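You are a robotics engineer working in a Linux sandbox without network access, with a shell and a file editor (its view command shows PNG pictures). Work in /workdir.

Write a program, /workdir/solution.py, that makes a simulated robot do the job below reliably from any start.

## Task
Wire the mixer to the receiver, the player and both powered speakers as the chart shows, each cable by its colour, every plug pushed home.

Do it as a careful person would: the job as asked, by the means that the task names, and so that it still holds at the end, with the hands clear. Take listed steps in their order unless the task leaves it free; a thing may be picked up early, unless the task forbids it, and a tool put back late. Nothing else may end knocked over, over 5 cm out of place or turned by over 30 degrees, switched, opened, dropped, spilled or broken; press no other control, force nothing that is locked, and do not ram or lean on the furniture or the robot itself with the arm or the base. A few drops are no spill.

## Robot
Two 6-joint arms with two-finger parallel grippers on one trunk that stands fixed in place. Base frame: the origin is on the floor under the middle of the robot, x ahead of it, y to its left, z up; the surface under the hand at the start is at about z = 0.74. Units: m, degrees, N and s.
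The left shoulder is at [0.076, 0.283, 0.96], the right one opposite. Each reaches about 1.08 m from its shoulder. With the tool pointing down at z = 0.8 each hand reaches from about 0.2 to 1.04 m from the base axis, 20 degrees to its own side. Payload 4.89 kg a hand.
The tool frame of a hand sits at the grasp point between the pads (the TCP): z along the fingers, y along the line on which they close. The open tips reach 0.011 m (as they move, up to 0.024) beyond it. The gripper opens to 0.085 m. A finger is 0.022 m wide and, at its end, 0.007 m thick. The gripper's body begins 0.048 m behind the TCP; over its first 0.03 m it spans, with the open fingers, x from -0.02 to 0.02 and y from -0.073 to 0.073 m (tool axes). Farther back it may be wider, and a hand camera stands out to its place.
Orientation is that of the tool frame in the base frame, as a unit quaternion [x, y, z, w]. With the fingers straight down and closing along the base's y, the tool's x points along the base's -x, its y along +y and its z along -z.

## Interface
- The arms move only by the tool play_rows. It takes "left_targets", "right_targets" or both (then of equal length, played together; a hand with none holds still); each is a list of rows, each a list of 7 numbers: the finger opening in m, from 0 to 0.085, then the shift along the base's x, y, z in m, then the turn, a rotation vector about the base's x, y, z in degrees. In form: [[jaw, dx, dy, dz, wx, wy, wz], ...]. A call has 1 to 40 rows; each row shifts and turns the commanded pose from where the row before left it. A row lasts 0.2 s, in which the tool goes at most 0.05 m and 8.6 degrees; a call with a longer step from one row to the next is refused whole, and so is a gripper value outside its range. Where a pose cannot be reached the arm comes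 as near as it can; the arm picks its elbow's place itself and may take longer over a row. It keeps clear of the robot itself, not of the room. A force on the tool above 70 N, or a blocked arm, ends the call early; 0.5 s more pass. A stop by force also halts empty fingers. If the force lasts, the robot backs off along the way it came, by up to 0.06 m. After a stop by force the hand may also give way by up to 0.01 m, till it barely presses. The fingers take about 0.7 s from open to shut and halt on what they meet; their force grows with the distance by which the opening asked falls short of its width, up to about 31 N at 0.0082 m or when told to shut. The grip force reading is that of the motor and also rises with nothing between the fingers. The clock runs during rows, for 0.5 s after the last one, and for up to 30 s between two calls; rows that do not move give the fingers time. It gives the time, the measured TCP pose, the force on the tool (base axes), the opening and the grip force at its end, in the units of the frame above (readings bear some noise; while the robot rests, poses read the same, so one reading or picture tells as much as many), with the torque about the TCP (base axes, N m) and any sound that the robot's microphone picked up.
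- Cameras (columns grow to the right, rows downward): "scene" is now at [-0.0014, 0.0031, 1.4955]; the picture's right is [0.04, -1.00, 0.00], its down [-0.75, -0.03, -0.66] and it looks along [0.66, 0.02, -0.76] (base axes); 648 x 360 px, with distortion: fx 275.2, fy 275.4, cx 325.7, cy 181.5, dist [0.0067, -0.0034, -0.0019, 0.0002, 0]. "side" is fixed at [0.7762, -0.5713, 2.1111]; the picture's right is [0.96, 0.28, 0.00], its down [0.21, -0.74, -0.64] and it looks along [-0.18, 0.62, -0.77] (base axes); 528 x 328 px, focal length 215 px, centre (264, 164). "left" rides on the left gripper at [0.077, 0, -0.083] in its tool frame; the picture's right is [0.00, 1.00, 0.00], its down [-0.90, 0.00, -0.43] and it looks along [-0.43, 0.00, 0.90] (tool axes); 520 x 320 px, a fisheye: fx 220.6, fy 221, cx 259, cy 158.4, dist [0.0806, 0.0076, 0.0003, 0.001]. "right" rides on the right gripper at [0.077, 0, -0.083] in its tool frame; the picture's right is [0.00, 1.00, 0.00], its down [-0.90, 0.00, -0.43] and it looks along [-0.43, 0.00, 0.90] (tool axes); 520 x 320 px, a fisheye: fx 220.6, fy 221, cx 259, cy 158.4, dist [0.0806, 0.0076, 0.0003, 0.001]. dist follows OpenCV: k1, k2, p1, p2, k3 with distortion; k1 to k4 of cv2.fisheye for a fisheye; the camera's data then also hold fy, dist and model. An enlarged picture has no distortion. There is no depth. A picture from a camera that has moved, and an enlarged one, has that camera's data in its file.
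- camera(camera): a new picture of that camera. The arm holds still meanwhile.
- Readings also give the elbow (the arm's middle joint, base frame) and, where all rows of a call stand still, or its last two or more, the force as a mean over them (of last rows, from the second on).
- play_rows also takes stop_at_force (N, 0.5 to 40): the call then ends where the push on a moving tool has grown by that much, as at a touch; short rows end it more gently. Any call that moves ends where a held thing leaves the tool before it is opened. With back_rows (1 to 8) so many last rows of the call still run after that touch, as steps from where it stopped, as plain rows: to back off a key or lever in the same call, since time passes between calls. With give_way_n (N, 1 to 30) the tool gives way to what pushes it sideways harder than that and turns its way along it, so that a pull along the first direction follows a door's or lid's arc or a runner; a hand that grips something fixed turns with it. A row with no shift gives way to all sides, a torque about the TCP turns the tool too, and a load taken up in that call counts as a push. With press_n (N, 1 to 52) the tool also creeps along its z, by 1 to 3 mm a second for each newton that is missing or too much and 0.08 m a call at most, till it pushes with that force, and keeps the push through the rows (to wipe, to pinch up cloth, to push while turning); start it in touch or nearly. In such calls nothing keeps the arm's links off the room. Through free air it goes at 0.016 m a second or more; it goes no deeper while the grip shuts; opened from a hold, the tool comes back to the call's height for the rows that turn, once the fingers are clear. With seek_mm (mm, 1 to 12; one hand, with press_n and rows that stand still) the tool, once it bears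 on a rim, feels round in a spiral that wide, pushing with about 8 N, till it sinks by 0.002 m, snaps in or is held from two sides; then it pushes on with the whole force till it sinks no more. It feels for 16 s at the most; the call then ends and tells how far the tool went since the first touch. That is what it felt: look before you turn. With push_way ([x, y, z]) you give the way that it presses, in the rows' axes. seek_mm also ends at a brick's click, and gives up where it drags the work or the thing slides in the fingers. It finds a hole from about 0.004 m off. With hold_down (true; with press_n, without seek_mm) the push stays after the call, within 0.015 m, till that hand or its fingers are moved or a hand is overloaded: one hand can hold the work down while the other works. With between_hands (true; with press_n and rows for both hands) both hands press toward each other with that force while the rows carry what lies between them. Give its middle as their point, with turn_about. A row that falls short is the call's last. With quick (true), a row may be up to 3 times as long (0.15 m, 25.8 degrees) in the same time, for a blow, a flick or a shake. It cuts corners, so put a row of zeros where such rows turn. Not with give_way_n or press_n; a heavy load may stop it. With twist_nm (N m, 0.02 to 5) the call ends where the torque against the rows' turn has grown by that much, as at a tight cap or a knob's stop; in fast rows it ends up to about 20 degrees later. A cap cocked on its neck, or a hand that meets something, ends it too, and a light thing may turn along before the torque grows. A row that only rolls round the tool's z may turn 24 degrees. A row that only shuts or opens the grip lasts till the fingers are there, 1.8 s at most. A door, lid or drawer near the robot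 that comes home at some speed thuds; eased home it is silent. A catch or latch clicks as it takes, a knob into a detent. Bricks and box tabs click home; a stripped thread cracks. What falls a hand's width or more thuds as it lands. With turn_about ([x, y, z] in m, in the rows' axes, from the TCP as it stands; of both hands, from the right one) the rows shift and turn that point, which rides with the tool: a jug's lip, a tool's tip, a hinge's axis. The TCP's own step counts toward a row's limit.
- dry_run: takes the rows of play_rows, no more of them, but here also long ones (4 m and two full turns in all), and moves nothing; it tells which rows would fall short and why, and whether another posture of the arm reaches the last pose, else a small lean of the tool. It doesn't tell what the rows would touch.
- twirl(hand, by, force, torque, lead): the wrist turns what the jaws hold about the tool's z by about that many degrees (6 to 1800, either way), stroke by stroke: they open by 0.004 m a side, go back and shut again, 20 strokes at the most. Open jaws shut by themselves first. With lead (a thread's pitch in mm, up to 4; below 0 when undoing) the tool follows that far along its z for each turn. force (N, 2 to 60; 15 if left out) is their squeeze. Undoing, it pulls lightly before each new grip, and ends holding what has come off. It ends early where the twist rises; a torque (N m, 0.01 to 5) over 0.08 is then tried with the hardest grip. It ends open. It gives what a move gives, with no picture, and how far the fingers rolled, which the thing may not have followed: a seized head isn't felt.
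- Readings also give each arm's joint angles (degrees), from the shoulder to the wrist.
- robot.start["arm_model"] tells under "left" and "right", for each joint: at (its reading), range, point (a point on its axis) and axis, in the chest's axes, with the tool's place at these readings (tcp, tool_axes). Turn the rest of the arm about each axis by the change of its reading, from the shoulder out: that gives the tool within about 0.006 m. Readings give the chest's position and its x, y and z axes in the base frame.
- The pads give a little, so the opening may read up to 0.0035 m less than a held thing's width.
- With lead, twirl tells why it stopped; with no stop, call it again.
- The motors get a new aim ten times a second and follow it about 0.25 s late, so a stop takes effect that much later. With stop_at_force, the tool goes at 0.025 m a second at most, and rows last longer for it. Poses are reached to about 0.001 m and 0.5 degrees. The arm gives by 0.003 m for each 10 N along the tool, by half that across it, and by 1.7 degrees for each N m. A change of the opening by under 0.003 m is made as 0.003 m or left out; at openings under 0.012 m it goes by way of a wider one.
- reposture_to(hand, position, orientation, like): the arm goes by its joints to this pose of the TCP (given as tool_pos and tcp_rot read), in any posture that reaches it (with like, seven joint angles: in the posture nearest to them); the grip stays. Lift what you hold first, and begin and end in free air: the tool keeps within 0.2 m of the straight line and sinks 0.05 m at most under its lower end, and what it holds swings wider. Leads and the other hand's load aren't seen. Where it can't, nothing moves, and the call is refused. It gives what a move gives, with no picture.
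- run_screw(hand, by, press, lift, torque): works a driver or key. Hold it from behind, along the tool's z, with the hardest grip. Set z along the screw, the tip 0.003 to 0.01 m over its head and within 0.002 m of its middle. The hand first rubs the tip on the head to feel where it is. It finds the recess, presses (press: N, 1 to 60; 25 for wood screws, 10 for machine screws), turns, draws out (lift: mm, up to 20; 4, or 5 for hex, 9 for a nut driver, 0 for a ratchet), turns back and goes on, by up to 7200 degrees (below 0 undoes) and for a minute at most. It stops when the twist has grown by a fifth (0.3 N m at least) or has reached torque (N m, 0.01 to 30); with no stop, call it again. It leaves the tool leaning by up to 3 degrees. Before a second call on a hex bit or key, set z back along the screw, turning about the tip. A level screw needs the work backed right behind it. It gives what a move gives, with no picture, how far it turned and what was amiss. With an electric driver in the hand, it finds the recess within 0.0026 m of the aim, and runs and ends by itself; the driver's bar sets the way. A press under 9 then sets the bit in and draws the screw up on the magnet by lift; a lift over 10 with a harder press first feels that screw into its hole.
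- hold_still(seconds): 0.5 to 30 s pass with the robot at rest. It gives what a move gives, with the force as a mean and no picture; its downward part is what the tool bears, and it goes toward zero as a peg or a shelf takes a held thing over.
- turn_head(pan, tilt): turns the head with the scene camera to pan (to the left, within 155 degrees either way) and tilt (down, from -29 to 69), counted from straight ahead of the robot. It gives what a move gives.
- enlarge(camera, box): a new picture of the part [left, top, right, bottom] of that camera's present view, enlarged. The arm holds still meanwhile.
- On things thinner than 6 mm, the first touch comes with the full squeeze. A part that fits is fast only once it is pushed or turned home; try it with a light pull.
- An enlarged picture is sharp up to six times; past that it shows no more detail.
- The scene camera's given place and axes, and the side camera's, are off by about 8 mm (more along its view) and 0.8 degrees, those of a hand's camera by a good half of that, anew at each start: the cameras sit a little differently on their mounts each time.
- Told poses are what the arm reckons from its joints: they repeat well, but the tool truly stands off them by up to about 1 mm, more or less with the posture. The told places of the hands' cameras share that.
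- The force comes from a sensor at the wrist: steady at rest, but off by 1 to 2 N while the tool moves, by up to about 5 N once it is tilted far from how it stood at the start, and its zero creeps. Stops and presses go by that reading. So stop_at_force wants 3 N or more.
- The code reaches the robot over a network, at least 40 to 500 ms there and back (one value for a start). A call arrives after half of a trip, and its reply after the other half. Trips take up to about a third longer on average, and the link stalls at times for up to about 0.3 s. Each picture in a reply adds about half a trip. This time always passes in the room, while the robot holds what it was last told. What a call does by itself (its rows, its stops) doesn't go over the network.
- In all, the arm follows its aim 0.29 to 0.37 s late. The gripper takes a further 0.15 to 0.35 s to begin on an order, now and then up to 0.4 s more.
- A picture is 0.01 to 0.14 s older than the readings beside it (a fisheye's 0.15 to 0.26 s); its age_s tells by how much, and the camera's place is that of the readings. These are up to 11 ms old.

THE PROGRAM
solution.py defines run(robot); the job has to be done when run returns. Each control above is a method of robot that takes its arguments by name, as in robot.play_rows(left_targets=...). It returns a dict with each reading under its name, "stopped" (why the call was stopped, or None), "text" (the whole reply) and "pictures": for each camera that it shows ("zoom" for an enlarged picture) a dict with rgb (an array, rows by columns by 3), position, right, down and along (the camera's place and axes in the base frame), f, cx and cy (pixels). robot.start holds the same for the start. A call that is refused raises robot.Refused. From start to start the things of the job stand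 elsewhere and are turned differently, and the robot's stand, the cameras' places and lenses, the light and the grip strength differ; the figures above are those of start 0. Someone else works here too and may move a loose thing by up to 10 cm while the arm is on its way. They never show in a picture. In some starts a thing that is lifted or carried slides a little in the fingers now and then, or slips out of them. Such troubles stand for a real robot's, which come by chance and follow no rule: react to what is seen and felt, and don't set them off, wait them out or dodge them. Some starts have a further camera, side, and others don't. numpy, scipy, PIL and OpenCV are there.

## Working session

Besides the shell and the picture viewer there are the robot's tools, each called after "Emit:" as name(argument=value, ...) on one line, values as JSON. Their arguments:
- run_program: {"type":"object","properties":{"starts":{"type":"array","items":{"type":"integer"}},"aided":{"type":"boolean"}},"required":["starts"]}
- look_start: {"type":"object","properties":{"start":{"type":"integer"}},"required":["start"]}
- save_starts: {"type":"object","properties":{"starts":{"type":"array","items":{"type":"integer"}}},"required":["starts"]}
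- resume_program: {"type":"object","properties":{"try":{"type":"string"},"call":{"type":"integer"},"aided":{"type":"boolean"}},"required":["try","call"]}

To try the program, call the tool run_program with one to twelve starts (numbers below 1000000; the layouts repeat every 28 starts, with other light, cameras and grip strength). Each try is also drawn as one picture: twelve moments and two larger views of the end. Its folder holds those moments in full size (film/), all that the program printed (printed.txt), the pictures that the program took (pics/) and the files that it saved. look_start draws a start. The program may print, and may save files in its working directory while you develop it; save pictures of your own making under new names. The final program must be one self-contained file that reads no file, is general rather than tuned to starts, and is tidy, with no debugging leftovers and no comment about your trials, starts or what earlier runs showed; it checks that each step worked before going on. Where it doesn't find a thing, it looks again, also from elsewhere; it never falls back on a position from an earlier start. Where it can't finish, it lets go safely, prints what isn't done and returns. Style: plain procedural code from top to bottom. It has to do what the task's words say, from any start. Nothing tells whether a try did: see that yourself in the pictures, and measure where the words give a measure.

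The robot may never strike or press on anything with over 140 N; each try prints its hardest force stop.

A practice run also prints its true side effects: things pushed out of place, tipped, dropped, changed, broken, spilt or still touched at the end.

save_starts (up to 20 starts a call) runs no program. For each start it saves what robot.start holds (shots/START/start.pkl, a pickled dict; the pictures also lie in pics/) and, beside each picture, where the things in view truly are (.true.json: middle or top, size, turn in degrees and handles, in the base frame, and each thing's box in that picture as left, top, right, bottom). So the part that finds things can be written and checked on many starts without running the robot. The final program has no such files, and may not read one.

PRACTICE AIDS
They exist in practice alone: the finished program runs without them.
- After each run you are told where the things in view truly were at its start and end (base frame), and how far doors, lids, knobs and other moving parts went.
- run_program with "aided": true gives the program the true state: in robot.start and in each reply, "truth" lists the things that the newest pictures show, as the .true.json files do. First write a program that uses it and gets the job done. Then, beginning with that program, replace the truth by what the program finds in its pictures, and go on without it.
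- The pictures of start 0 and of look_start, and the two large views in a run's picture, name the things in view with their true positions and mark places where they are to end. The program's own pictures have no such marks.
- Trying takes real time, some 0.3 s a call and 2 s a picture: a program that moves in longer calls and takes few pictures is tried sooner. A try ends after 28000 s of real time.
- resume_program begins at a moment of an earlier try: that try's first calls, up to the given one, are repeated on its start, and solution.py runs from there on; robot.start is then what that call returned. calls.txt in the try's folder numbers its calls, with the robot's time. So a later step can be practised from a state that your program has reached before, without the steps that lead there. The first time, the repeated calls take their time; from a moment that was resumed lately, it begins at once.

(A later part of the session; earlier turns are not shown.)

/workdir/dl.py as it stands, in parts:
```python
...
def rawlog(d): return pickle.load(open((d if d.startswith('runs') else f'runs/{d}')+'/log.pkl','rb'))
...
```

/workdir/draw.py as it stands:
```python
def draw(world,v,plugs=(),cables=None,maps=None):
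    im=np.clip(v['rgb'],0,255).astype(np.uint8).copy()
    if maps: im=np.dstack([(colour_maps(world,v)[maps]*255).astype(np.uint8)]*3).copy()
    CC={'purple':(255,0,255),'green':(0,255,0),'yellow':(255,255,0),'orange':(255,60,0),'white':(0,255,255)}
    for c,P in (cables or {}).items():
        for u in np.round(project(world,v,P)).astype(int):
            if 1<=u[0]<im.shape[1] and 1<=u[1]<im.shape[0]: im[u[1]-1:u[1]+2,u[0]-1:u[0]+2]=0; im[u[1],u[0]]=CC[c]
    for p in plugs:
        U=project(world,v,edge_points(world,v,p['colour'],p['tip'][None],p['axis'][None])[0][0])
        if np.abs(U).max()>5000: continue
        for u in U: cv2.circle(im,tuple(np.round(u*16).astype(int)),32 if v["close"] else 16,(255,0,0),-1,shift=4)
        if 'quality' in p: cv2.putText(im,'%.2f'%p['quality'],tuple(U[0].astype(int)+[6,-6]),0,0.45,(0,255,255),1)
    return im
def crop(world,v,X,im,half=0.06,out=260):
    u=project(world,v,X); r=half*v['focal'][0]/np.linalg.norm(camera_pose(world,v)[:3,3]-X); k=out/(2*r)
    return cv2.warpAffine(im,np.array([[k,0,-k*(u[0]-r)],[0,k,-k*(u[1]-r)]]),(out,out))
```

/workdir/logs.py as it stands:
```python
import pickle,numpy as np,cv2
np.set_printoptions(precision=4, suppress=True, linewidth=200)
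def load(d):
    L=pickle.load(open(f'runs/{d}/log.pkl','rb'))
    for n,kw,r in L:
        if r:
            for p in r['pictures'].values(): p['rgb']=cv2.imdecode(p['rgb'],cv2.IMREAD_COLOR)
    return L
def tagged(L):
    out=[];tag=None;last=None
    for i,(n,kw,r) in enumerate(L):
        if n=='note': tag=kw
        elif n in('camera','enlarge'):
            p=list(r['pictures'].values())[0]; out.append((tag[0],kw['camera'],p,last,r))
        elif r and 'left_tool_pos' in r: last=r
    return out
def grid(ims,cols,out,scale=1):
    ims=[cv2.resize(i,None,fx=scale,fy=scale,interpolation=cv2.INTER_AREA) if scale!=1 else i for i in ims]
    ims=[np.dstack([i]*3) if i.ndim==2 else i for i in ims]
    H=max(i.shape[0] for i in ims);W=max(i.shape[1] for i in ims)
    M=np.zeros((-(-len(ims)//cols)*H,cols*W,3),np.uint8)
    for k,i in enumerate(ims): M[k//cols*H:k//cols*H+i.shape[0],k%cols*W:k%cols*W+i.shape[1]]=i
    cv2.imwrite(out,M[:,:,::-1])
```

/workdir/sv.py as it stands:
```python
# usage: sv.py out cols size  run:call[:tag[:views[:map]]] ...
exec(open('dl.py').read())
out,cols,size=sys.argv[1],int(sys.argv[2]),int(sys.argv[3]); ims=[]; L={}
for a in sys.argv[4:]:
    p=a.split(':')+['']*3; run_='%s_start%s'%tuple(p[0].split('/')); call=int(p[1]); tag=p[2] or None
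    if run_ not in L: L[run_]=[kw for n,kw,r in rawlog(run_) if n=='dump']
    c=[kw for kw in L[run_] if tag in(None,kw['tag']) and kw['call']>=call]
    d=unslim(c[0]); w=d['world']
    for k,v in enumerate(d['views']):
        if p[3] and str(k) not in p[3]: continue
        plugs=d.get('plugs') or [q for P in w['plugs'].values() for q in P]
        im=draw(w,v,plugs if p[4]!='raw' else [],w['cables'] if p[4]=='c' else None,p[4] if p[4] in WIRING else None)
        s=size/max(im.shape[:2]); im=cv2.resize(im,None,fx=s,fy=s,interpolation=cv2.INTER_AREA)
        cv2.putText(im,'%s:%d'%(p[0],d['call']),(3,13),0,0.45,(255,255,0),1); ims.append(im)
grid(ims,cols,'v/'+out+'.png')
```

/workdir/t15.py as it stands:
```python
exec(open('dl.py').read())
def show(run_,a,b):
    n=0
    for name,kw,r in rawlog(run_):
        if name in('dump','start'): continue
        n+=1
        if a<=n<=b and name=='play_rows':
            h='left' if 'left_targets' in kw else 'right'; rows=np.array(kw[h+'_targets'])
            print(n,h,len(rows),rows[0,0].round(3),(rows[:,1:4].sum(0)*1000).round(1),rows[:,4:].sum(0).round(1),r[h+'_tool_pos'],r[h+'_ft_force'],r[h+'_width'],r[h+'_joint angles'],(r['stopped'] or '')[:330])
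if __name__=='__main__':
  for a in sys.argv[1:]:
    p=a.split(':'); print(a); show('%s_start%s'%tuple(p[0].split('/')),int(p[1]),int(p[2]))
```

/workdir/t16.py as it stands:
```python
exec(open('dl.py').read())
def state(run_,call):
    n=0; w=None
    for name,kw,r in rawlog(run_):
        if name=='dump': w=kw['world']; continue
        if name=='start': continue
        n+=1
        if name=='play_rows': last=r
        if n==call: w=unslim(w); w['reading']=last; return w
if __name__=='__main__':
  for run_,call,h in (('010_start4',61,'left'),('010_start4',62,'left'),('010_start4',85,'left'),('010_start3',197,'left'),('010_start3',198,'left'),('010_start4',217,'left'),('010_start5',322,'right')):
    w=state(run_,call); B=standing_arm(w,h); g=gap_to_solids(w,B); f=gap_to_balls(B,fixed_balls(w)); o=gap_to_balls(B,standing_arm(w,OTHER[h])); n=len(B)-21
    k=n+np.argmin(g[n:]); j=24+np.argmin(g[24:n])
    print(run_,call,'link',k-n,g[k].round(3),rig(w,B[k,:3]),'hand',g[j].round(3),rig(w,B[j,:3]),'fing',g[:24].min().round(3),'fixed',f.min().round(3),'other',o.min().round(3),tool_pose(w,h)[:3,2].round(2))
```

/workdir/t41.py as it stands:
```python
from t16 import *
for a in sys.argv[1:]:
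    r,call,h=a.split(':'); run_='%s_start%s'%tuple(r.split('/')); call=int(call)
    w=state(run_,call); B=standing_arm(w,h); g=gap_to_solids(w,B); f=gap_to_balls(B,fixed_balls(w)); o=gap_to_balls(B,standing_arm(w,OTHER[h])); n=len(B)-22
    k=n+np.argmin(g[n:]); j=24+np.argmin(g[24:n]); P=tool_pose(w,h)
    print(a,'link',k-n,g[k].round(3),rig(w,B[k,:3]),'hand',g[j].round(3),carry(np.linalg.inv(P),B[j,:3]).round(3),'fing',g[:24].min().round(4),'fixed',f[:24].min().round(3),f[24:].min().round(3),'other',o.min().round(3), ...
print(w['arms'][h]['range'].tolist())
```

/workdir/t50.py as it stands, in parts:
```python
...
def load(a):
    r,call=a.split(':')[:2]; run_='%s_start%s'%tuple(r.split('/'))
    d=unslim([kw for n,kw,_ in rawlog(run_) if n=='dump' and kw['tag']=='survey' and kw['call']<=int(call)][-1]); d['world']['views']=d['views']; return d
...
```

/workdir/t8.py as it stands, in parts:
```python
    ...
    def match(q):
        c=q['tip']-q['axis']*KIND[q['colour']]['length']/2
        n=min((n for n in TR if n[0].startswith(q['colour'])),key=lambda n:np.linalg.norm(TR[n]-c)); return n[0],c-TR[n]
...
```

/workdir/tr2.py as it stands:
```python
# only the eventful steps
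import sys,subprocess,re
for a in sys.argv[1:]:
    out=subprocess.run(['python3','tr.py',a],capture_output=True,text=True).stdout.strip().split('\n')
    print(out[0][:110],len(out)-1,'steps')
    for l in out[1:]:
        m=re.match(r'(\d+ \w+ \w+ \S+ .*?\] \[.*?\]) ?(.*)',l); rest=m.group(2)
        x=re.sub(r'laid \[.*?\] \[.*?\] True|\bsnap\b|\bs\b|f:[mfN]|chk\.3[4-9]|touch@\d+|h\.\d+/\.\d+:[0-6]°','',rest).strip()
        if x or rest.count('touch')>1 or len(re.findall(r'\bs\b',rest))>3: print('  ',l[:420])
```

```bash
cd /workdir && cat > t51.py <<'E'
import glob,re,collections,sys
rows=[]
for f in sorted(glob.glob('runs/01[368]_*/trace.txt')+glob.glob('runs/019_*/trace.txt')+glob.glob('runs/02*/trace.txt')):
    cur=None
    for l in open(f):
        m=re.match(r'\[(\d+) (\d+)s\] *(.*)',l.rstrip())
        if not m: continue
        c,t,b=m.groups(); w=b.split()
        if w[0] in('GO','DRAG','ASIDE'):
            k=[i for i,x in enumerate(w) if x in('L','R')][0]
            cur=dict(run=f[5:8]+'/'+f[14:-10],call=c,kind=w[0],col=w[1],sock=w[2] if k==3 else '-',cost=float(w[k+1]),ev=[]); rows.append(cur)
        elif w[0]=='survey': cur=None
        elif cur:
            if w[0]=='pick:': cur['ev'].append(' '.join(w[1:3]))
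            if w[0]=='SEATED': cur['ev'].append('seated')
            if w[0]=='laid': cur['ev'].append('laid'+w[-1][0])
for kind in('GO','ASIDE','DRAG'):
    for lo,hi in((0,8),(8,12),(12,18),(18,25),(25,35),(35,999)):
        S=[r for r in rows if r['kind']==kind and lo<=r['cost']<hi]
        if S: print(kind,lo,hi,len(S),dict(collections.Counter(','.join(r['ev']) for r in S)))
print([(r['run'],r['call'],r['col'],r['sock'],r['cost'],r['ev']) for r in rows if r['kind']=='DRAG' and r['ev']!=['laidT']])
print(collections.Counter((r['col'],r['sock'],r['kind']) for r in rows if r['kind']!='GO').most_common())
E
python3 t51.py; for s in 59 62 69 71 72 74 76 77 81 83; do python3 tr2.py 018/$s; done | cut -c1-330
```

```text
GO 0 8 329 {'seated': 293, 'laidT': 26, 'laidF': 5, 'no travel': 2, '': 3}
GO 8 12 76 {'seated': 68, 'laidT': 4, 'not held': 1, '': 1, 'not reached': 1, 'no travel': 1}
GO 12 18 1 {'seated': 1}
GO 25 35 1 {'laidT': 1}
ASIDE 0 8 17 {'laidT': 17}
ASIDE 8 12 32 {'laidT': 29, 'not there': 2, 'laidF': 1}
ASIDE 12 18 17 {'laidT': 17}
ASIDE 18 25 1 {'laidT': 1}
ASIDE 25 35 1 {'laidT': 1}
DRAG 0 8 1 {'laidT': 1}
DRAG 8 12 26 {'laidT': 24, 'not reached': 2}
DRAG 12 18 22 {'laidT': 20, 'not held': 2}
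DRAG 18 25 17 {'laidT': 14, 'not reached': 1, 'not held': 2}
DRAG 25 35 6 {'not held': 2, 'laidT': 4}
DRAG 35 999 5 {'laidF': 1, 'laidT': 2, 'not reached': 2}
[('013/34', '58', 'white', '-', 10.7, ['not reached']), ('016/30', '165', 'green', 'MIC2', 21.8, ['not reached']), ('016/36', '332', 'green', 'OUTB', 19.1, ['not held']), ('016/42', '70', 'purple', 'LINEOUT', 15.0, ['not held']), ('018/60', '109', 'purple', 'LINEOUT', 27.3, ['not held']), ('018/60', '142', 'purple', 'LINEOUT', 15.0, ['not held']), ('018/60', '275', 'green', 'MIC2', 52.3, ['laidF']), ('018/60', '310', 'green', 'MIC2', 26.9, ['not held']), ('018/62', '56', 'white', '-', 10.7, ['not reached']), ('018/67', '196', 'green', 'MIC2', 38.8, ['not reached']), ('018/67', '214', 'green', 'MIC2', 60.3, ['not reached']), ('018/74', '175', 'green', 'MIC2', 19.4, ['not held'])]
[(('purple', 'LINEOUT', 'DRAG'), 25), (('green', 'MIC2', 'DRAG'), 21), (('green', 'MIC2', 'ASIDE'), 13), (('green', 'OUTB', 'ASIDE'), 11), (('green', 'OUTB+MIC2', 'ASIDE'), 8), (('yellow', 'OUTA', 'DRAG'), 7), (('orange', '-', 'DRAG'), 7), (('white', '-', 'DRAG'), 7), (('yellow', 'OUTA', 'ASIDE'), 6), (('orange', 'OUTR', 'ASIDE'), 5), (('white', 'leftINPUT', 'ASIDE'), 5), (('white', '-', 'ASIDE'), 5), (('purple', 'LINEOUT', 'ASIDE'), 5), (('orange', '-', 'ASIDE'), 4), (('green', 'OUTB', 'DRAG'), 4), (('orange', 'rightINPUT', 'ASIDE'), 3), (('white', 'OUTL', 'DRAG'), 2), (('orange', 'OUTR', 'DRAG'), 2), (('white', 'OUTL+leftINPUT', 'ASIDE'), 1), (('orange', 'rightINPUT', 'DRAG'), 1), (('white', 'OUTL', 'ASIDE'), 1), (('orange', 'OUTR+rightINPUT', 'ASIDE'), 1), (('yellow', 'MIC1', 'DRAG'), 1)]
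== 018_start59 1933s All ten plugs are home. s s  15 steps
   140 GO green OUTB L 5.9 56 [-.076 .235 -.04] [-1. -.2 .] snap s s s s 
   338 GO white OUTL R 8.4 56 [-.079 -.165 -.04] [-.2 1. .] aside [-4. -8. .] snap s 
   368 GO white leftINPUT R 26.4 56 [-.047 -.174 -.04] [-.9 -.3 .] push: no room [.004] [-.01] [-.024] bring failed inf True bring failed inf True bring failed inf True laid [.129 .209 -.037] [1. . .] True s s 
   431 GO orange OUTR R 6.9 46 [.061 -.216 -.04] [-.2 1. .] aside [. -16. .] pushed 22 [3. .1 2.] snap s 
   455 GO orange rightINPUT L 5.9 56 [.13 -.201 -.04] [1. .3 .] snap doubt LINE 3 .29 -.7
== 018_start62 1484s All ten plugs are home. s  14 steps
   56 DRAG white R 10.7 60 [.127 -.085 -.04] [-.2 1. .] touch@58 pick: not reached s 
   120 GO purple LINEOUT L 9.9 56 [-.059 .256 -.042] [-.8 .6 .] touch@124 thud h.41/.42:10° snap s f:N f:m 
   210 GO yellow MIC1 L 6.6 46 [.112 .221 -.036] [.8 -.5 .1] pushed 22 [1.8 1.2 6.1] snap s 
   346 GO orange OUTR R 9.2 56 [.116 -.184 -.04] [-.4 .9 .] nr nr h.5/.28/.45:3° snap s 
== 018_start69 1732s All ten plugs are home. s s  14 steps
   133 GO green OUTB L 5.9 56 [-.073 .227 -.041] [-.9 -.4 -.1] pushed 22 [-3. 2.6 -.] snap s 
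   163 DRAG green MIC2 L 25.8 90 [.333 .171 -.038] [1. .1 .1] nr nr touch@169 laid [.156 .279 -.033] [.94 .34 .08] True touch@174 s 
   262 GO yellow OUTA L 6.6 66 [-.073 .253 -.04] [-.9 .4 .] pushed 22 [-3.9 1.1 -.1] snap s f:N f:N 
   289 GO white OUTL+leftINPUT L 7.7 46 [-.093 -.185 -.044] [-.1 1. -.1] nr h.42:1° nr f:N h.42:0° f:N laid [.062 -.252 -.038] [.77 .64 .] True s f:m 
   340 GO white leftINPUT L 5.1 46 [-.019 -.181 -.04] [.9 .5 .] push: no room [.007] [.015] [-.024] snap s f:f 
   395 GO orange rightINPUT R 4.2 46 [.137 -.116 -.037] [.5 .8 .1] h.42:0° snap
== 018_start71 2004s All ten plugs are home. s  16 steps
   298 GO white OUTL R 7.3 46 [-.043 -.217 -.04] [-.6 .8 .] aside [16. -4. .] snap s 
   380 GO orange OUTR R 5.4 56 [-.076 -.232 -.04] [-1. .3 .] REACH@390 REACH@391 aside [4. . .] snap s 
   434 GO orange rightINPUT L 9.6 56 [.148 -.24 -.038] [1. .2 .1] snap doubt OUT A .33 .5 s 
   492 GO yellow PRESS+OUTA L 1.1 66 [.159 .046 .011] [1. -. -.] rocked [7. -1.7 -3.1]
== 018_start72 1903s All ten plugs are home. s s  14 steps
   123 GO green OUTB L 7.7 66 [.004 .221 -.04] [-.8 -.6 .] h.24/.25/.28:1° snap s s 
   184 GO green MIC2 L 11.7 56 [-. .244 -.035] [-.7 .7 .2] h.46/.4:5° aside [16. -8. .] pushed 22 [1.5 1.1 2.1] rocked [1.5 .8 1.4] aside [16. -8. .] snap s f:N f:N 
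   220 GO yellow OUTA+MIC1 L 6.1 66 [.092 .203 -.039] [.9 .4 .1] h.45:0° f:N h.43:0° f:N laid [.002 .258 -.037] [.77 .64 -.01] True s f:m 
   270 GO yellow OUTA L 10.0 56 [.087 .061 -.039] [.8 -.1 -.7] h.45/.46:8° pushed 22 [-4.9 2.4 .7] snap s f:m 
   324 GO white leftINPUT L 4.6 46 [-.002 -.197 -.04] [1. .2 .] h.42/.43:7° push: no room [.007] [.014] [-.053] snap s touch@358 f:N f:f 
   364 GO orange OUTR R 3.3 46 [.12 -.155 -.04] [.2 1. .] pushed 22 [-1.8 -9.5 11.5] aside [16. -12. .] snap s 
   395 GO orange rightINPUT R 9.0 46 [.178 -.167 -.037] [.9 .5 .2] h.42:0° snap doubt MIC 2 .33 2.3 s 
   449 GO green PRESS+MIC2 L 9.4 56 [-.001 .06 -.013] [-. . -1.] touch@453 pick: not reached
== 018_start74 1679s All ten plugs are home. s s  14 steps
   175 DRAG green MIC2 L 19.4 60 [.151 .103 -.042] [.3 .9 -.1] pick: not held .0 s 
   283 GO yellow OUTA L 9.8 66 [-.008 .201 -.042] [-.9 .3 -.1] h.42/.46:7° snap s f:m 
   366 GO orange OUTR+rightINPUT R 4.4 46 [.183 -.137 -.04] [.5 .9 .] h.5:0° f:f h.48:0° snap s 
   395 GO orange rightINPUT R 7.5 46 [.231 -.164 -.039] [.9 .5 .1] h.47:0° pushed 22 [-2.1 .1 -.5] snap doubt LINE 3 .31 3.6 doubt MIC 2 .23 .7
== 018_start76 1662s All ten plugs are home. s s  14 steps
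   173 GO green MIC2 L 9.8 66 [-.018 .183 -.04] [-.7 .7 .] nr nr nr pick: no travel s 
   290 GO white OUTL R 5.9 46 [-.074 -.187 -.04] [. 1. .] aside [8. 8. .] snap s 
== 018_start77 2305s All ten plugs are home. s s  16 steps
   132 GO green OUTB L 7.3 56 [-.067 .216 -.04] [-.7 -.7 .] snap s NO PLAN s NO PLAN s NO PLAN s NO PLAN s NO PLAN s f:m 
   338 GO orange OUTR R 10.4 56 [.099 -.224 -.04] [-.5 .9 .] aside [. -4. .] pushed 22 [-2. -2.2 10.7] REACH@355 aside [12. 12. .] snap s 
   371 GO orange rightINPUT R 3.6 46 [.165 -.198 -.04] [.7 .7 .] pushed 22 [-4.4 2.7 2.8] snap s NO PLAN s 
   432 DRAG green MIC2 R 35.1 60 [.043 -.119 -.097] [-.1 -.2 -1.] touch@438 touch@440 touch@444 touch@446 touch@448 touch@450 laid [.05 -.14 -.059] [-.09 -.2 -.98] True s s 
   474 DRAG green MIC2 R 28.0 60 [.135 .082 -.047] [.4 .9 .] laid [.104 .238 -.038] [.17 .99 -.01] True touch@489 touch@491 touch@493 touch@495 touch@497 touch@499 touch@501 touch@503 touch@505 touch@507 touch@509 s s 
   546 GO green MIC2 L 6.7 56 [.104 .236 -.04] [.3 1. .] snap doubt OUT B .43 2.2 review OUT B .58 3.5 s 
   606 GO green PRESS+OUTB L 5.8 66 [.157 -.004 .011] [1. . -.] chk.35 rocked [1.5 .6 -.2]
== 018_start81 1460s All ten plugs are home. s s  11 steps
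   121 GO green OUTB L 9.9 66 [.129 .103 -.04] [-.3 -1. .] snap thud s 
   150 GO green MIC2 L 3.8 46 [.153 .153 -.04] [.7 .7 -.2] h.39/.29/.29:5° snap s f:f 
   239 GO white OUTL R 8.1 56 [-.002 -.16 -.04] [.6 .8 .] aside [. -4. .] pushed 22 [.6 1.3 -.4] snap s 
   264 GO white leftINPUT L 5.1 46 [.016 -.206 -.04] [-.5 -.8 -.3] pushed 22 [-13.8 -4.5 -7.8] h.39/.45:7° pushed 26 [-14.3 4.1 3.7] h.41/.48:10° pushed 30 [-5.9 1.2 .] snap s f:N f:N 
   307 GO orange OUTR+rightINPUT R 5.5 46 [.162 -.141 -.04] [.5 .9 .] h.52:1° f:m h.51:0° h.49:0° snap s 
   334 GO orange OUTR R 8.8 46 [.08 -.18 -.04] [.6 .8 .] aside [-4. 12. .] snap doubt MIC 2 .49 1.8 doubt OUT L .29 1.7 s
== 018_start83 1904s All ten plugs are home. s  16 steps
   154 GO green OUTB L 8.9 66 [.132 .11 -.04] [.3 -1. .] snap s thud s 
   262 GO yellow OUTA L 4.8 56 [-.068 .291 -.04] [-.8 .6 .] h.48/.47:5° pushed 22 [-15.1 .9 12.] h.44/.46:9° push: no room [.005] [-.008] [.002] bring failed inf True bring failed inf True bring failed inf True laid [.092 .258 -.035] [.77 .64 -.] True s 
   449 GO orange rightINPUT R 3.7 46 [.147 -.163 -.04] [.8 .6 .] h.44:0° snap doubt right INPUT .16 -.2 review right INPUT .23 -.1 s
```

```bash
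cd /workdir && grep -h "LINE 3" runs/018_start77/trace.txt | cut -c1-100; python3 - <<'E'
import pickle
L=pickle.load(open('/workdir/runs/018_start77/log.pkl','rb'))
n=0; last=None
for name,kw,r in L:
    if name in('dump','start'): continue
    n+=1
    for t in r.get('truth') or []:
        if t['name']=='purple jack plug' and abs(t['centre'][0]-0.627)<0.01 and abs(t['centre'][1])<0.01:
            v=(t['centre'],t.get('top_z'))
            if v!=last: print(n,v,end='; ')
            last=v
E
python3 sv.py a 4 400 018/77:160:survey::c 018/69:163:survey::c 018/77:632:review
```

```text
[54 151s] brought LINE 3 0.6 [ 0.72  0.   -0.7 ]
[59 164s] SEATED LINE 3
[404 1528s] review LINE 3 0.63 0.4
[581 2119s] review LINE 3 0.55 1.2
[633 2288s] review LINE 3 0.54 1.2
54 ([0.627, 0.001, 0.838], None); 56 ([0.627, 0.0, 0.837], None); 58 ([0.628, -0.001, 0.825], None); 59 ([0.627, 0.0, 0.791], None); 144 ([0.628, 0.0, 0.791], None); 145 ([0.627, 0.0, 0.791], None); 507 ([0.627, 0.0, 0.793], None); 
```

View /workdir/v/a.png

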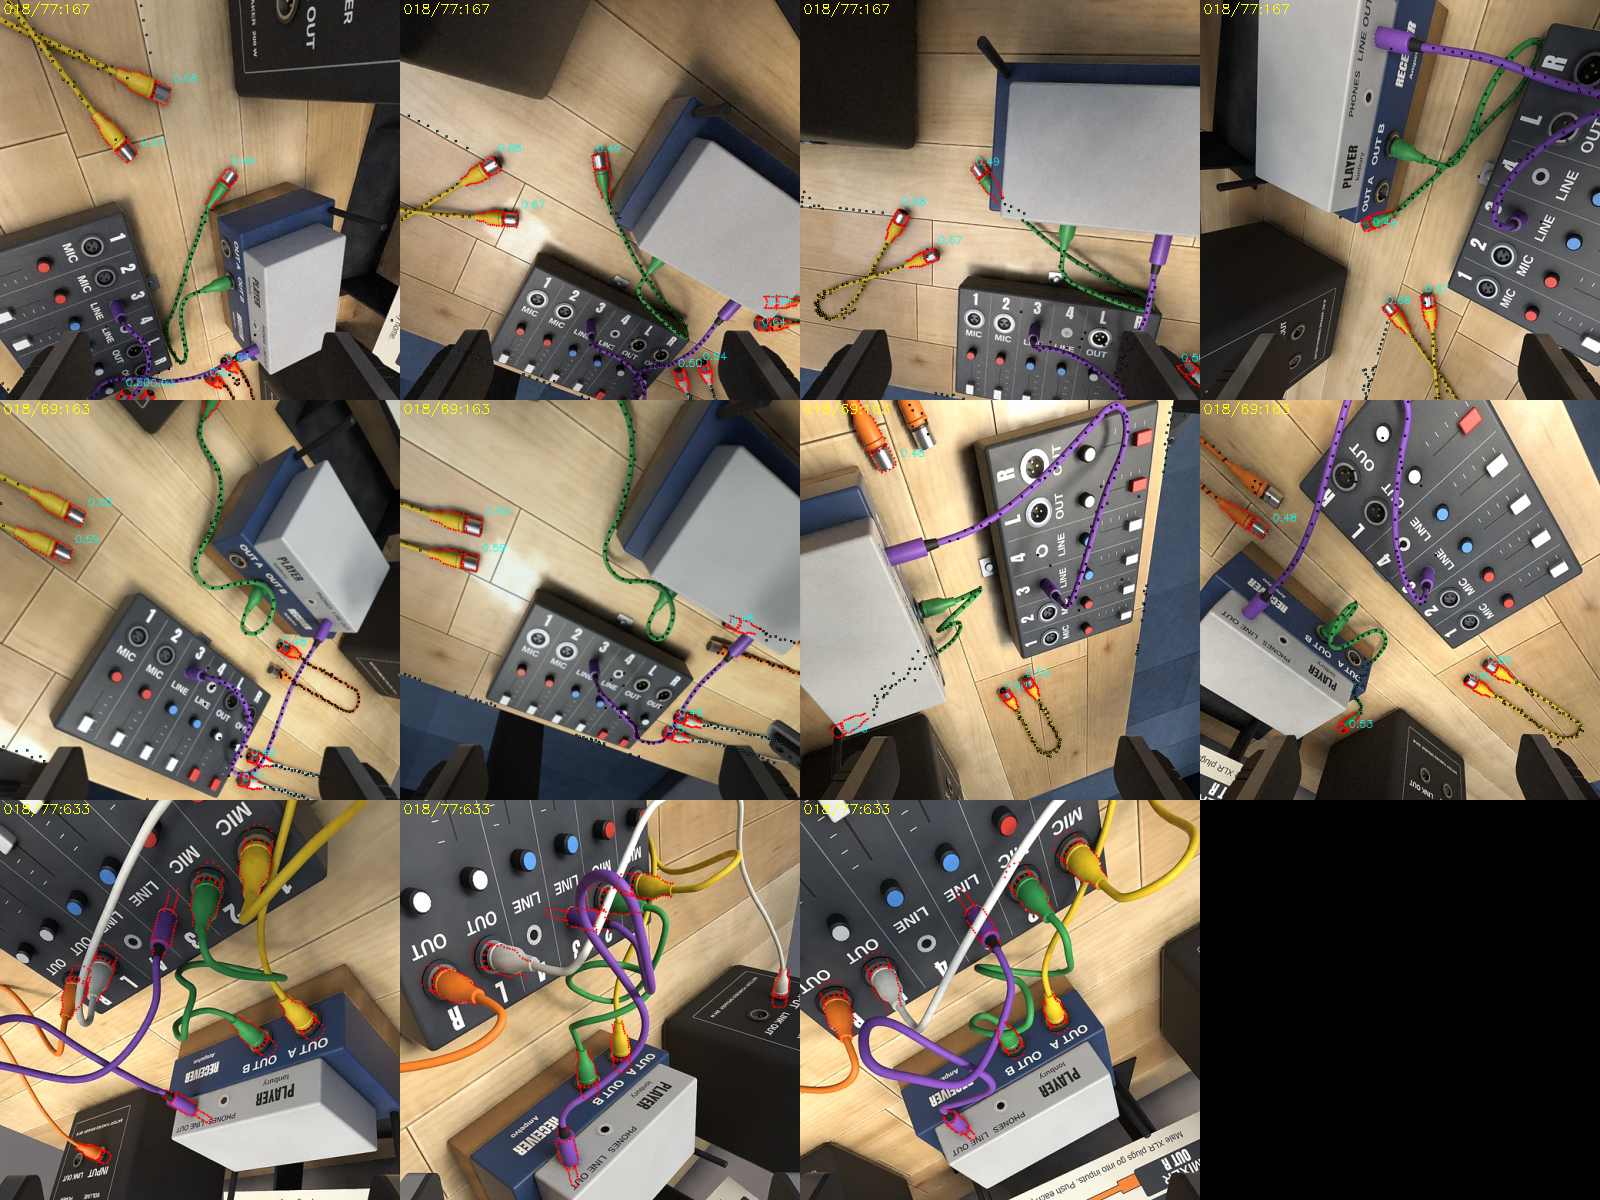

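```bash
cd /workdir && python3 t15.py 018/60:240:252 | cut -c1-260; python3 t41.py 018/60:247:left 018/60:249:left; awk -F'[][ ]' '$2>=195 && $2<=233' runs/018_start60/trace.txt | cut -c1-150; python3 sv.py a 4 400 018/60:200:survey::c 018/60:220:survey::c 018/60:255:survey::c
```

```text
018/60:240:252
240 left 35 0.0 [ 23.9  96.2 -41.5] [  72.4  -53.3 -185.7] [0.7813, 0.2699, 0.9383] [-0.9, -1.8, -3.7] 0.0044 [11.2, 34.5, 0.0, 89.9, 147.3, 121.6, -116.1] 
241 left 5 0.0 [   0.8   -1.2 -169. ] [-0.2 -0.  -0. ] [0.7833, 0.2695, 0.772] [0.5, 1.1, -0.2] 0.0044 [11.1, 50.0, 0.0, 92.2, 165.3, 121.3, -115.9] stopped in row 5 (left hand): the force on the tool changed by as much as was asked; the commanded pose now lie
242 left 3 0.018 [0. 0. 0.] [0. 0. 0.] [0.7832, 0.2694, 0.7722] [0.0, 0.4, -1.2] 0.0184 [11.1, 50.0, 0.0, 92.2, 165.3, 121.3, -115.9] 
243 left 3 0.018 [-30.  -31.2  59. ] [0. 0. 0.] [0.7531, 0.2383, 0.8307] [-0.2, 0.8, -2.8] 0.0184 [14.4, 42.2, 0.0, 95.4, 158.8, 122.5, -112.4] 
244 left 7 0.018 [-23.2  55.  109.5] [-29.8   3.1  24.7] [0.7346, 0.2795, 0.9166] [1.6, -5.4, -4.8] 0.018 [4.8, 27.8, 0.0, 96.0, 139.5, 102.0, -93.2] stopped in row 6 (left hand): the force on the tool changed by as much as was asked; the commanded pose now li
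245 left 3 0.018 [  6.9 -13.7 -31.1] [10.  -1.2 -8.3] [0.7419, 0.2676, 0.8859] [0.2, 0.3, -1.6] 0.0184 [8.5, 32.5, 0.0, 96.3, 146.2, 110.5, -100.2] 
246 left 3 0.018 [ 0.   0.  51.9] [-0. -0. -0.] [0.7419, 0.2652, 0.9354] [1.3, -6.8, -8.3] 0.018 [8.6, 28.6, 0.0, 93.9, 139.9, 110.2, -100.3] 
247 left 14 0.018 [-31.3  73.9  96.1] [-39.    5.8  37.1] [0.7383, 0.2559, 1.0052] [3.2, -10.2, -14.7] 0.018 [7.1, 23.5, 0.0, 88.0, 126.8, 103.1, -96.5] stopped in row 7 (left hand): the force on the tool passed its limit at 74 N (the readings are from after t
248 left 4 0.018 [  3.6  11.7 -41.5] [ 7.9 -2.  -2.7] [0.7429, 0.2689, 0.9683] [0.5, -0.8, -2.6] 0.0184 [8.7, 26.6, 0.0, 91.7, 135.5, 111.4, -100.0] 
249 left 15 0.018 [-32.3  70.2  63.2] [-40.    5.6  36.5] [0.7426, 0.2599, 1.0503] [1.5, -0.1, -2.7] 0.0184 [7.8, 22.1, 0.0, 83.7, 121.7, 106.3, -98.3] stopped in row 6 (left hand): the force on the tool passed its limit at 74 N (the readings are from after th
250 left 3 0.018 [  0.3   9.  -53.7] [ 5.1 -1.7 -1. ] [0.7405, 0.2686, 0.9978] [0.1, -0.1, -2.0] 0.0184 [8.9, 24.7, 0.0, 89.9, 131.8, 111.8, -100.1] 
251 left 6 0.018 [-64.   65.2  24.5] [-30.1  -2.5  -0.8] [0.6772, 0.3332, 1.0225] [1.0, -0.2, -0.7] 0.0184 [-9.7, 8.8, 0.0, 107.2, 136.6, 76.7, -108.9] 
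252 left 3 0.085 [0. 0. 0.] [0. 0. 0.] [0.6772, 0.3331, 1.0225] [0.8, -0.5, -0.6] 0.0853 [-9.7, 8.8, 0.0, 107.2, 136.5, 76.8, -108.9] 
018/60:247:left link 0 0.214 [-0.014  0.081  0.441] hand 0.129 [ 0.007  0.058 -0.067] fing 0.132 fixed 0.174 8.93 other 8.93 [ 0.28  0.19 -0.94] [67.]
018/60:249:left link 0 0.238 [-0.013  0.072  0.483] hand 0.127 [ 0.007  0.045 -0.046] fing 0.1256 fixed 8.993 8.93 other 8.93 [ 0.3   0.24 -0.92] [64.]
[[-170.0, -95.0, 16.0, -66.0, 14.0, -175.0], [170.0, 112.0, 160.0, 273.0, 170.0, 175.0]]
[197 777s] held 0.4/0.37 [-2.156 -1.754 -1.657] 2.4 0.0172 [0.9, -0.9, -0.3]
[199 780s]      ! the left tool went since the first touch: [0.0028, -0.0072, -0.002]
[199 798s] pushed 22 [-13.9  -7.2  -3.4] 3.3 [-7.5, -3.1, 1.2]
[203 803s] held 0.37/0.38 [-2.491  0.284  0.73 ] 3.3 0.0176 [3.0, -0.3, 0.3]
[205 806s]      ! the left tool went since the first touch: [0.0154, 0.0019, 0.0001] | heard: snap | stopped in row 3 (left hand): it sank and bears a
[205 812s] pushed 26 [ 0.1  1.8 -0.2] 5.5 [-0.3, -0.7, 1.4]
[205 812s] SEATED OUT B
[217 844s] survey [ 0.113  0.055 -0.012] 4 {'purple': [0.53], 'yellow': [0.54, 0.5], 'white': [0.53, 0.48], 'orange': [0.56, 0.54]}
[225 876s] survey [0.11  0.049 0.07 ] 4 {'purple': [0.44], 'yellow': [0.61, 0.6], 'white': [0.53, 0.37], 'orange': [0.56, 0.54]}
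[233 918s] survey [0.06 0.   0.02] 4 {'purple': [0.53], 'yellow': [0.55, 0.54], 'white': [0.53, 0.52], 'orange': [0.41, 0.38]}
[233 918s] direct inf
[233 918s] DRAG green MIC2 L 22.9 60 [ 0.068 -0.039  0.164] [-0.1 -1.   0.1] [-0.23 -0.57 -0.79] 0.024
```

View /workdir/v/a.png

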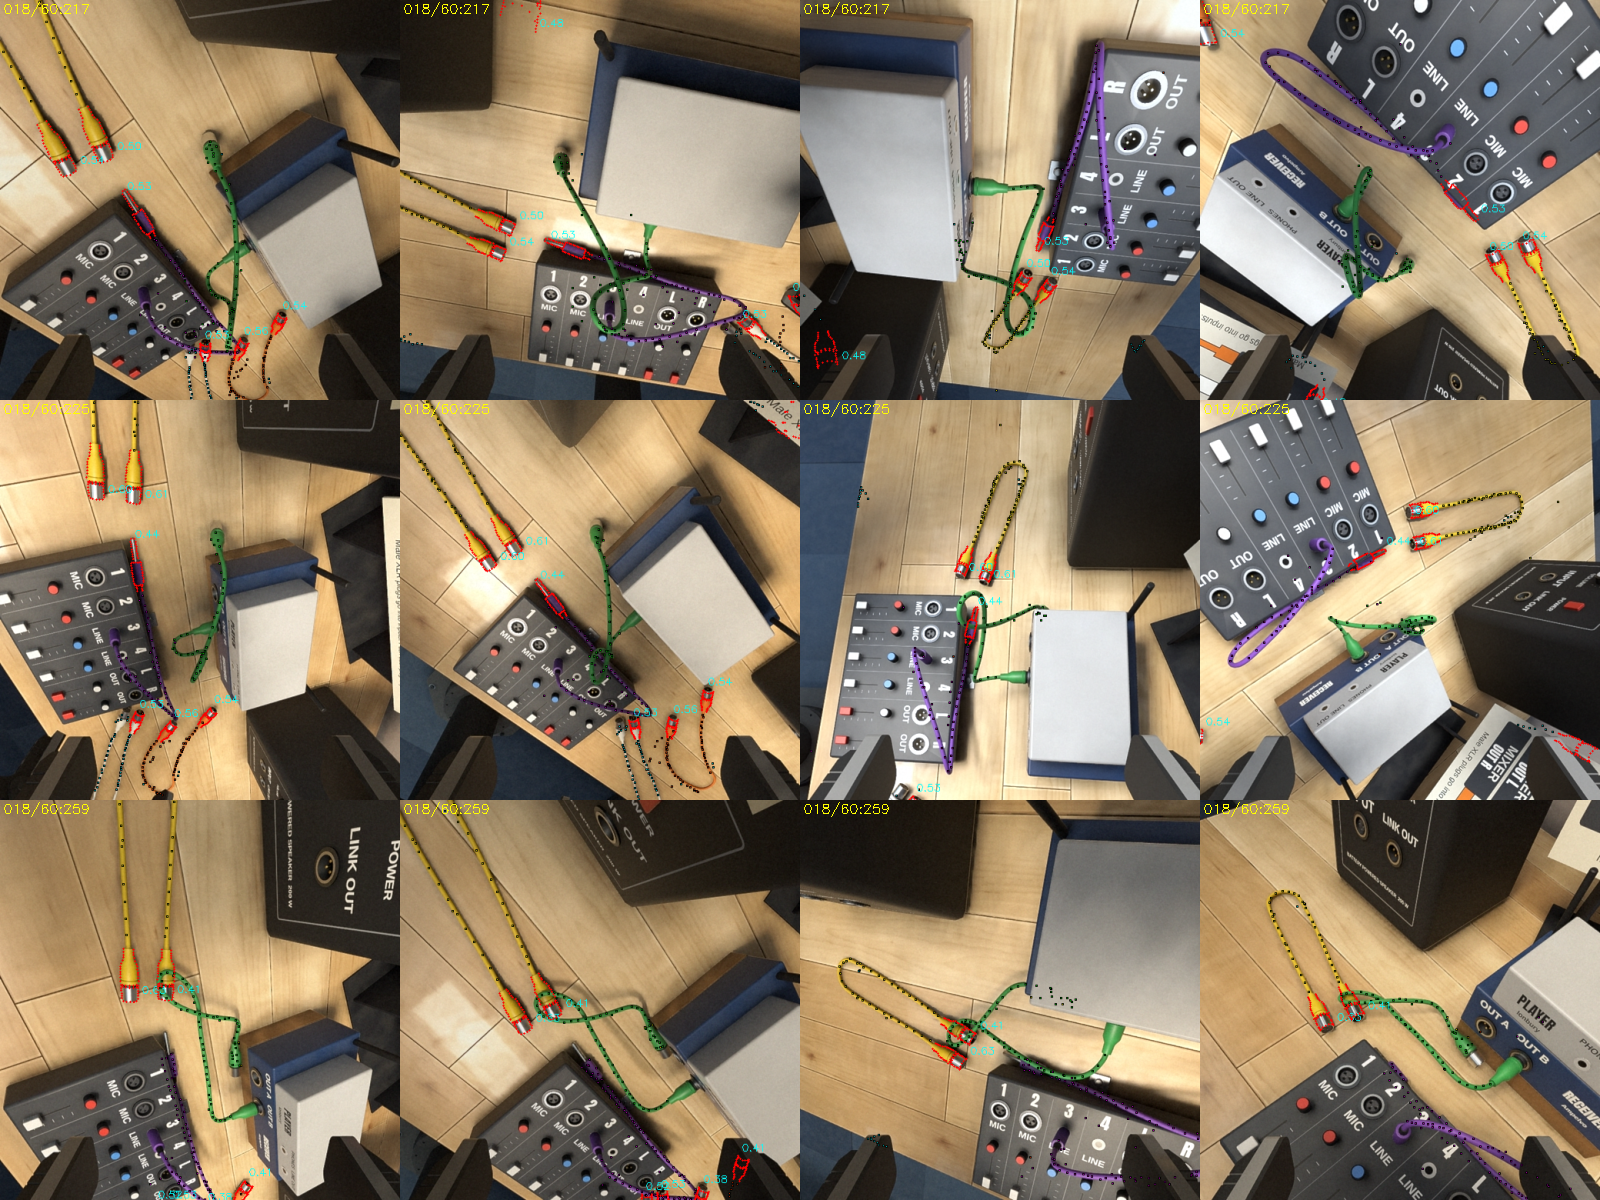

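```bash
cd /workdir && cat > t52.py <<'E'
# empty-hand snags: force and line of action in the tool frame
exec(open('dl.py').read()); np.set_printoptions(precision=3,suppress=True,linewidth=220)
for run_ in sorted(glob.glob(sys.argv[1])):
    L=[(n,kw,r) for n,kw,r in rawlog(run_) if n not in('dump','start')]; last=-9; k=0
    for i,(name,kw,r) in enumerate(L[:-1]):
        if name!='play_rows' or not r['stopped'] or 'force' not in r['stopped']: continue
        h='left' if 'left_targets' in kw else 'right'; rows=np.array(kw[h+'_targets'])
        if rows[0,0]==0 or kw.get('stop_at_force')==6: continue
        k=k+1 if i-last<8 else 0; last=i
        if k not in(0,1,3,7,30,90): continue
        r2=L[i+1][2]
        if h+'_ft_force' not in r2: continue
        Rm=Rotation.from_quat(r[h+'_tcp_rot']).as_matrix(); F=(np.array(r[h+'_ft_force'])-r2[h+'_ft_force']); T=(np.array(r[h+'_torque'])-r2[h+'_torque'])@Rm; f=F@Rm
        print(run_[5:],i+1,k,h[0],'z',Rm[:,2].round(1),'x',Rm[:,0].round(1),'F',F.round(1),'f',f.round(1),'p',np.cross(f,T)/max(f@f,1),np.array(r[h+'_tool_pos']))
E
python3 t52.py 'runs/01[368]_*'; python3 sv.py a 4 400 018/77:474:survey::c; ls runs/018_start67/film | head -20
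```

```text
013_start34 160 0 r z [ 0.5  0.5 -0.7] x [ 0.5 -0.8 -0.3] F [ 5.1  3.1 -1.9] f [ 0.3 -3.3  5.3] p [0.014 0.017 0.01 ] [ 0.747 -0.087  0.894]
013_start41 452 0 r z [ 0.5  0.1 -0.8] x [-0.6 -0.7 -0.5] F [ 3.3  3.3 -0.2] f [-4.   0.4  2.4] p [ 0.009 -0.014  0.018] [ 0.599 -0.094  0.856]
013_start41 455 1 r z [ 0.6  0.1 -0.8] x [-0.8  0.  -0.6] F [ 5.1  3.2 -1.1] f [-3.5  2.8  4.2] p [ 0.014 -0.014  0.021] [ 0.582 -0.098  0.883]
013_start45 361 0 r z [ 0.6  0.2 -0.8] x [ 0.8 -0.1  0.6] F [0.  0.3 0.2] f [ 0.1 -0.3 -0.1] p [ 0.002  0.008 -0.024] [0.691 0.285 0.94 ]
016_start28 481 0 r z [ 0.4  0.4 -0.8] x [ 0.5 -0.8 -0.2] F [ 5.1  2.6 -1.6] f [ 0.6 -3.7  4.6] p [-0.01  -0.023 -0.017] [ 0.549 -0.206  0.86 ]
016_start28 484 1 r z [ 0.4  0.4 -0.8] x [-0.2 -0.8 -0.5] F [ 6.8  0.7 -1.5] f [-0.8 -5.3  4.5] p [ 0.004 -0.013 -0.014] [ 0.551 -0.205  0.86 ]
016_start36 395 0 l z [ 0.4 -0.1 -0.9] x [0.9 0.1 0.4] F [ 1.7  1.9 -2. ] f [ 0.9 -2.1  2.3] p [ 0.008  0.    -0.003] [ 0.623 -0.053  0.9  ]
016_start38 171 0 l z [ 0.1  0.3 -0.9] x [0.8 0.6 0.3] F [-0.2 -2.6 -0.3] f [-1.7  1.9 -0.6] p [ 0.051  0.035 -0.034] [0.67  0.128 0.946]
016_start38 172 1 l z [ 0.2  0.3 -0.9] x [0.8 0.5 0.3] F [-1.9 -2.  -8.4] f [-5.3  1.9  6.8] p [-0.028  0.056 -0.038] [0.673 0.107 0.956]
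016_start42 251 0 l z [ 0.7  0.1 -0.7] x [ 0.4 -0.9  0.2] F [-0.2 -1.5 -1. ] f [1.1 1.4 0.4] p [ 0.037 -0.013 -0.052] [0.705 0.387 0.863]
016_start42 296 0 l z [ 0.5 -0.5 -0.7] x [0.9 0.3 0.4] F [ 0.  -3.3 -3.5] f [-2.5  0.6  4.1] p [-0.051 -0.    -0.031] [0.812 0.215 0.856]
016_start42 299 1 l z [ 0.5 -0.5 -0.7] x [ 0.6  0.8 -0.1] F [ 1.9 -2.9 -3.5] f [-0.8 -0.3  4.9] p [-0.024  0.017 -0.003] [0.796 0.232 0.879]
016_start42 305 3 l z [ 0.6 -0.5 -0.7] x [0.8 0.2 0.5] F [ 2.3  0.2 -3.5] f [ 0.1 -2.3  3.5] p [-0.005 -0.031 -0.02 ] [0.768 0.233 0.89 ]
016_start47 195 0 r z [ 0.5  0.7 -0.5] x [-0.1 -0.5 -0.8] F [ 3.4  0.7 -4.7] f [ 3.1 -1.9  4.6] p [-0.005 -0.052 -0.019] [0.543 0.049 0.962]
016_start47 197 1 r z [ 0.5  0.7 -0.5] x [-0.1 -0.5 -0.8] F [ 2.5  1.5 -3.4] f [ 1.7 -0.9  4. ] p [-0.04  -0.059  0.004] [0.542 0.049 0.961]
018_start60 244 0 l z [ 0.3  0.2 -0.9] x [0.1 1.  0.2] F [ 1.4 -5.7 -3.2] f [-6.1  1.3  2.4] p [ 0.002 -0.005  0.007] [0.735 0.28  0.917]
018_start60 247 1 l z [ 0.3  0.2 -0.9] x [0.2 1.  0.2] F [  2.7  -9.4 -12.1] f [-11.5   1.8  10.3] p [ 0.014 -0.005  0.016] [0.738 0.256 1.005]
018_start67 220 0 l z [ 0.2  0.3 -0.9] x [0.9 0.4 0.3] F [-0.8 -1.7 -5.7] f [-3.2  2.4  4.5] p [-0.014  0.056 -0.039] [0.758 0.04  0.897]
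018_start67 222 1 l z [ 0.3  0.4 -0.9] x [0.9 0.3 0.4] F [ 1.3  1.7 -5.9] f [-0.6  0.6  6.2] p [-0.009  0.025 -0.003] [0.73  0.005 0.894]
018_start67 226 3 l z [ 0.2  0.3 -0.9] x [0.9 0.3 0.3] F [ 0.  -0.9 -6.4] f [-2.2  2.1  5.7] p [-0.011  0.045 -0.021] [0.753 0.04  0.897]
018_start67 234 7 l z [ 0.3  0.3 -0.9] x [0.9 0.3 0.4] F [ 2.4  1.5 -6.1] f [0.3 0.8 6.7] p [ 0.012  0.031 -0.004] [ 0.726 -0.002  0.889]
018_start67 287 0 l z [ 0.2  0.2 -1. ] x [0.8 0.5 0.3] F [-0.8 -5.4 -0.2] f [-3.5  4.1 -1. ] p [ 0.004 -0.018 -0.091] [0.717 0.019 0.887]
018_start67 289 1 l z [ 0.3  0.2 -0.9] x [0.8 0.5 0.3] F [ 0.2 -4.1  0.6] f [-1.6  3.6 -1.2] p [-0.005 -0.038 -0.109] [0.716 0.016 0.886]
018_start67 293 3 l z [ 0.3  0.2 -0.9] x [0.9 0.4 0.4] F [-0.3 -1.7  1.5] f [-0.3  1.4 -1.8] p [-0.002 -0.068 -0.05 ] [ 0.713 -0.015  0.882]
018_start67 301 7 l z [ 0.3  0.2 -0.9] x [0.9 0.4 0.4] F [ 0.7 -0.3 -0.7] f [0.2 0.6 0.8] p [ 0.037  0.111 -0.087] [ 0.711 -0.014  0.882]
018_start67 353 30 l z [ 0.4  0.1 -0.9] x [0.8 0.3 0.4] F [-0.6 -0.4  1. ] f [-0.2  0.2 -1.2] p [ 0.019  0.018 -0.001] [ 0.719 -0.023  0.884]
018_start67 473 90 l z [ 0.5 -0.  -0.9] x [0.8 0.4 0.5] F [ 0.1 -1.   0.4] f [-0.1  1.  -0.3] p [-0.017 -0.041 -0.139] [ 0.715 -0.042  0.88 ]
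018_start69 174 0 l z [ 0.5 -0.5 -0.7] x [0.8 0.6 0.1] F [ 0.8 -1.4  0.4] f [-0.3  1.4  0.8] p [-0.053 -0.017  0.012] [0.572 0.253 0.807]
018_start72 358 0 l z [ 0.5 -0.8 -0.3] x [0.8 0.5 0.1] F [-1.9  0.9 -2.8] f [-1.4 -3.1 -0.8] p [-0.007 -0.001  0.016] [0.836 0.419 0.862]
018_start77 489 0 r z [ 0.1  0.4 -0.9] x [-0.7 -0.7 -0.3] F [-0.5 -0.2 -3.7] f [ 1.7 -0.5  3.3] p [ 0.005  0.01  -0.001] [ 0.702 -0.043  0.904]
018_start77 491 1 r z [ 0.1  0.4 -0.9] x [-0.5 -0.8 -0.4] F [-0.2 -0.6 -5.9] f [ 2.8 -0.8  5.2] p [ 0.001  0.001 -0.001] [ 0.69  -0.047  0.909]
018_start77 495 3 r z [ 0.1  0.4 -0.9] x [-0.4 -0.8 -0.4] F [ 0.5 -4.  -4.6] f [ 4.9 -2.4  2.8] p [-0.005 -0.014 -0.003] [ 0.689 -0.044  0.908]
018_start77 503 7 r z [ 0.1  0.4 -0.9] x [-0.5 -0.8 -0.4] F [ 0.1 -1.3 -4.9] f [ 3.  -1.2  3.9] p [-0.001  0.017  0.006] [ 0.69  -0.04   0.915]
00_0s.png
01_54s.png
02_146s.png
03_269s.png
04_435s.png
05_711s.png
06_1161s.png
07_1441s.png
08_1782s.png
09_2195s.png
10_2701s.png
11_3269s.png
```

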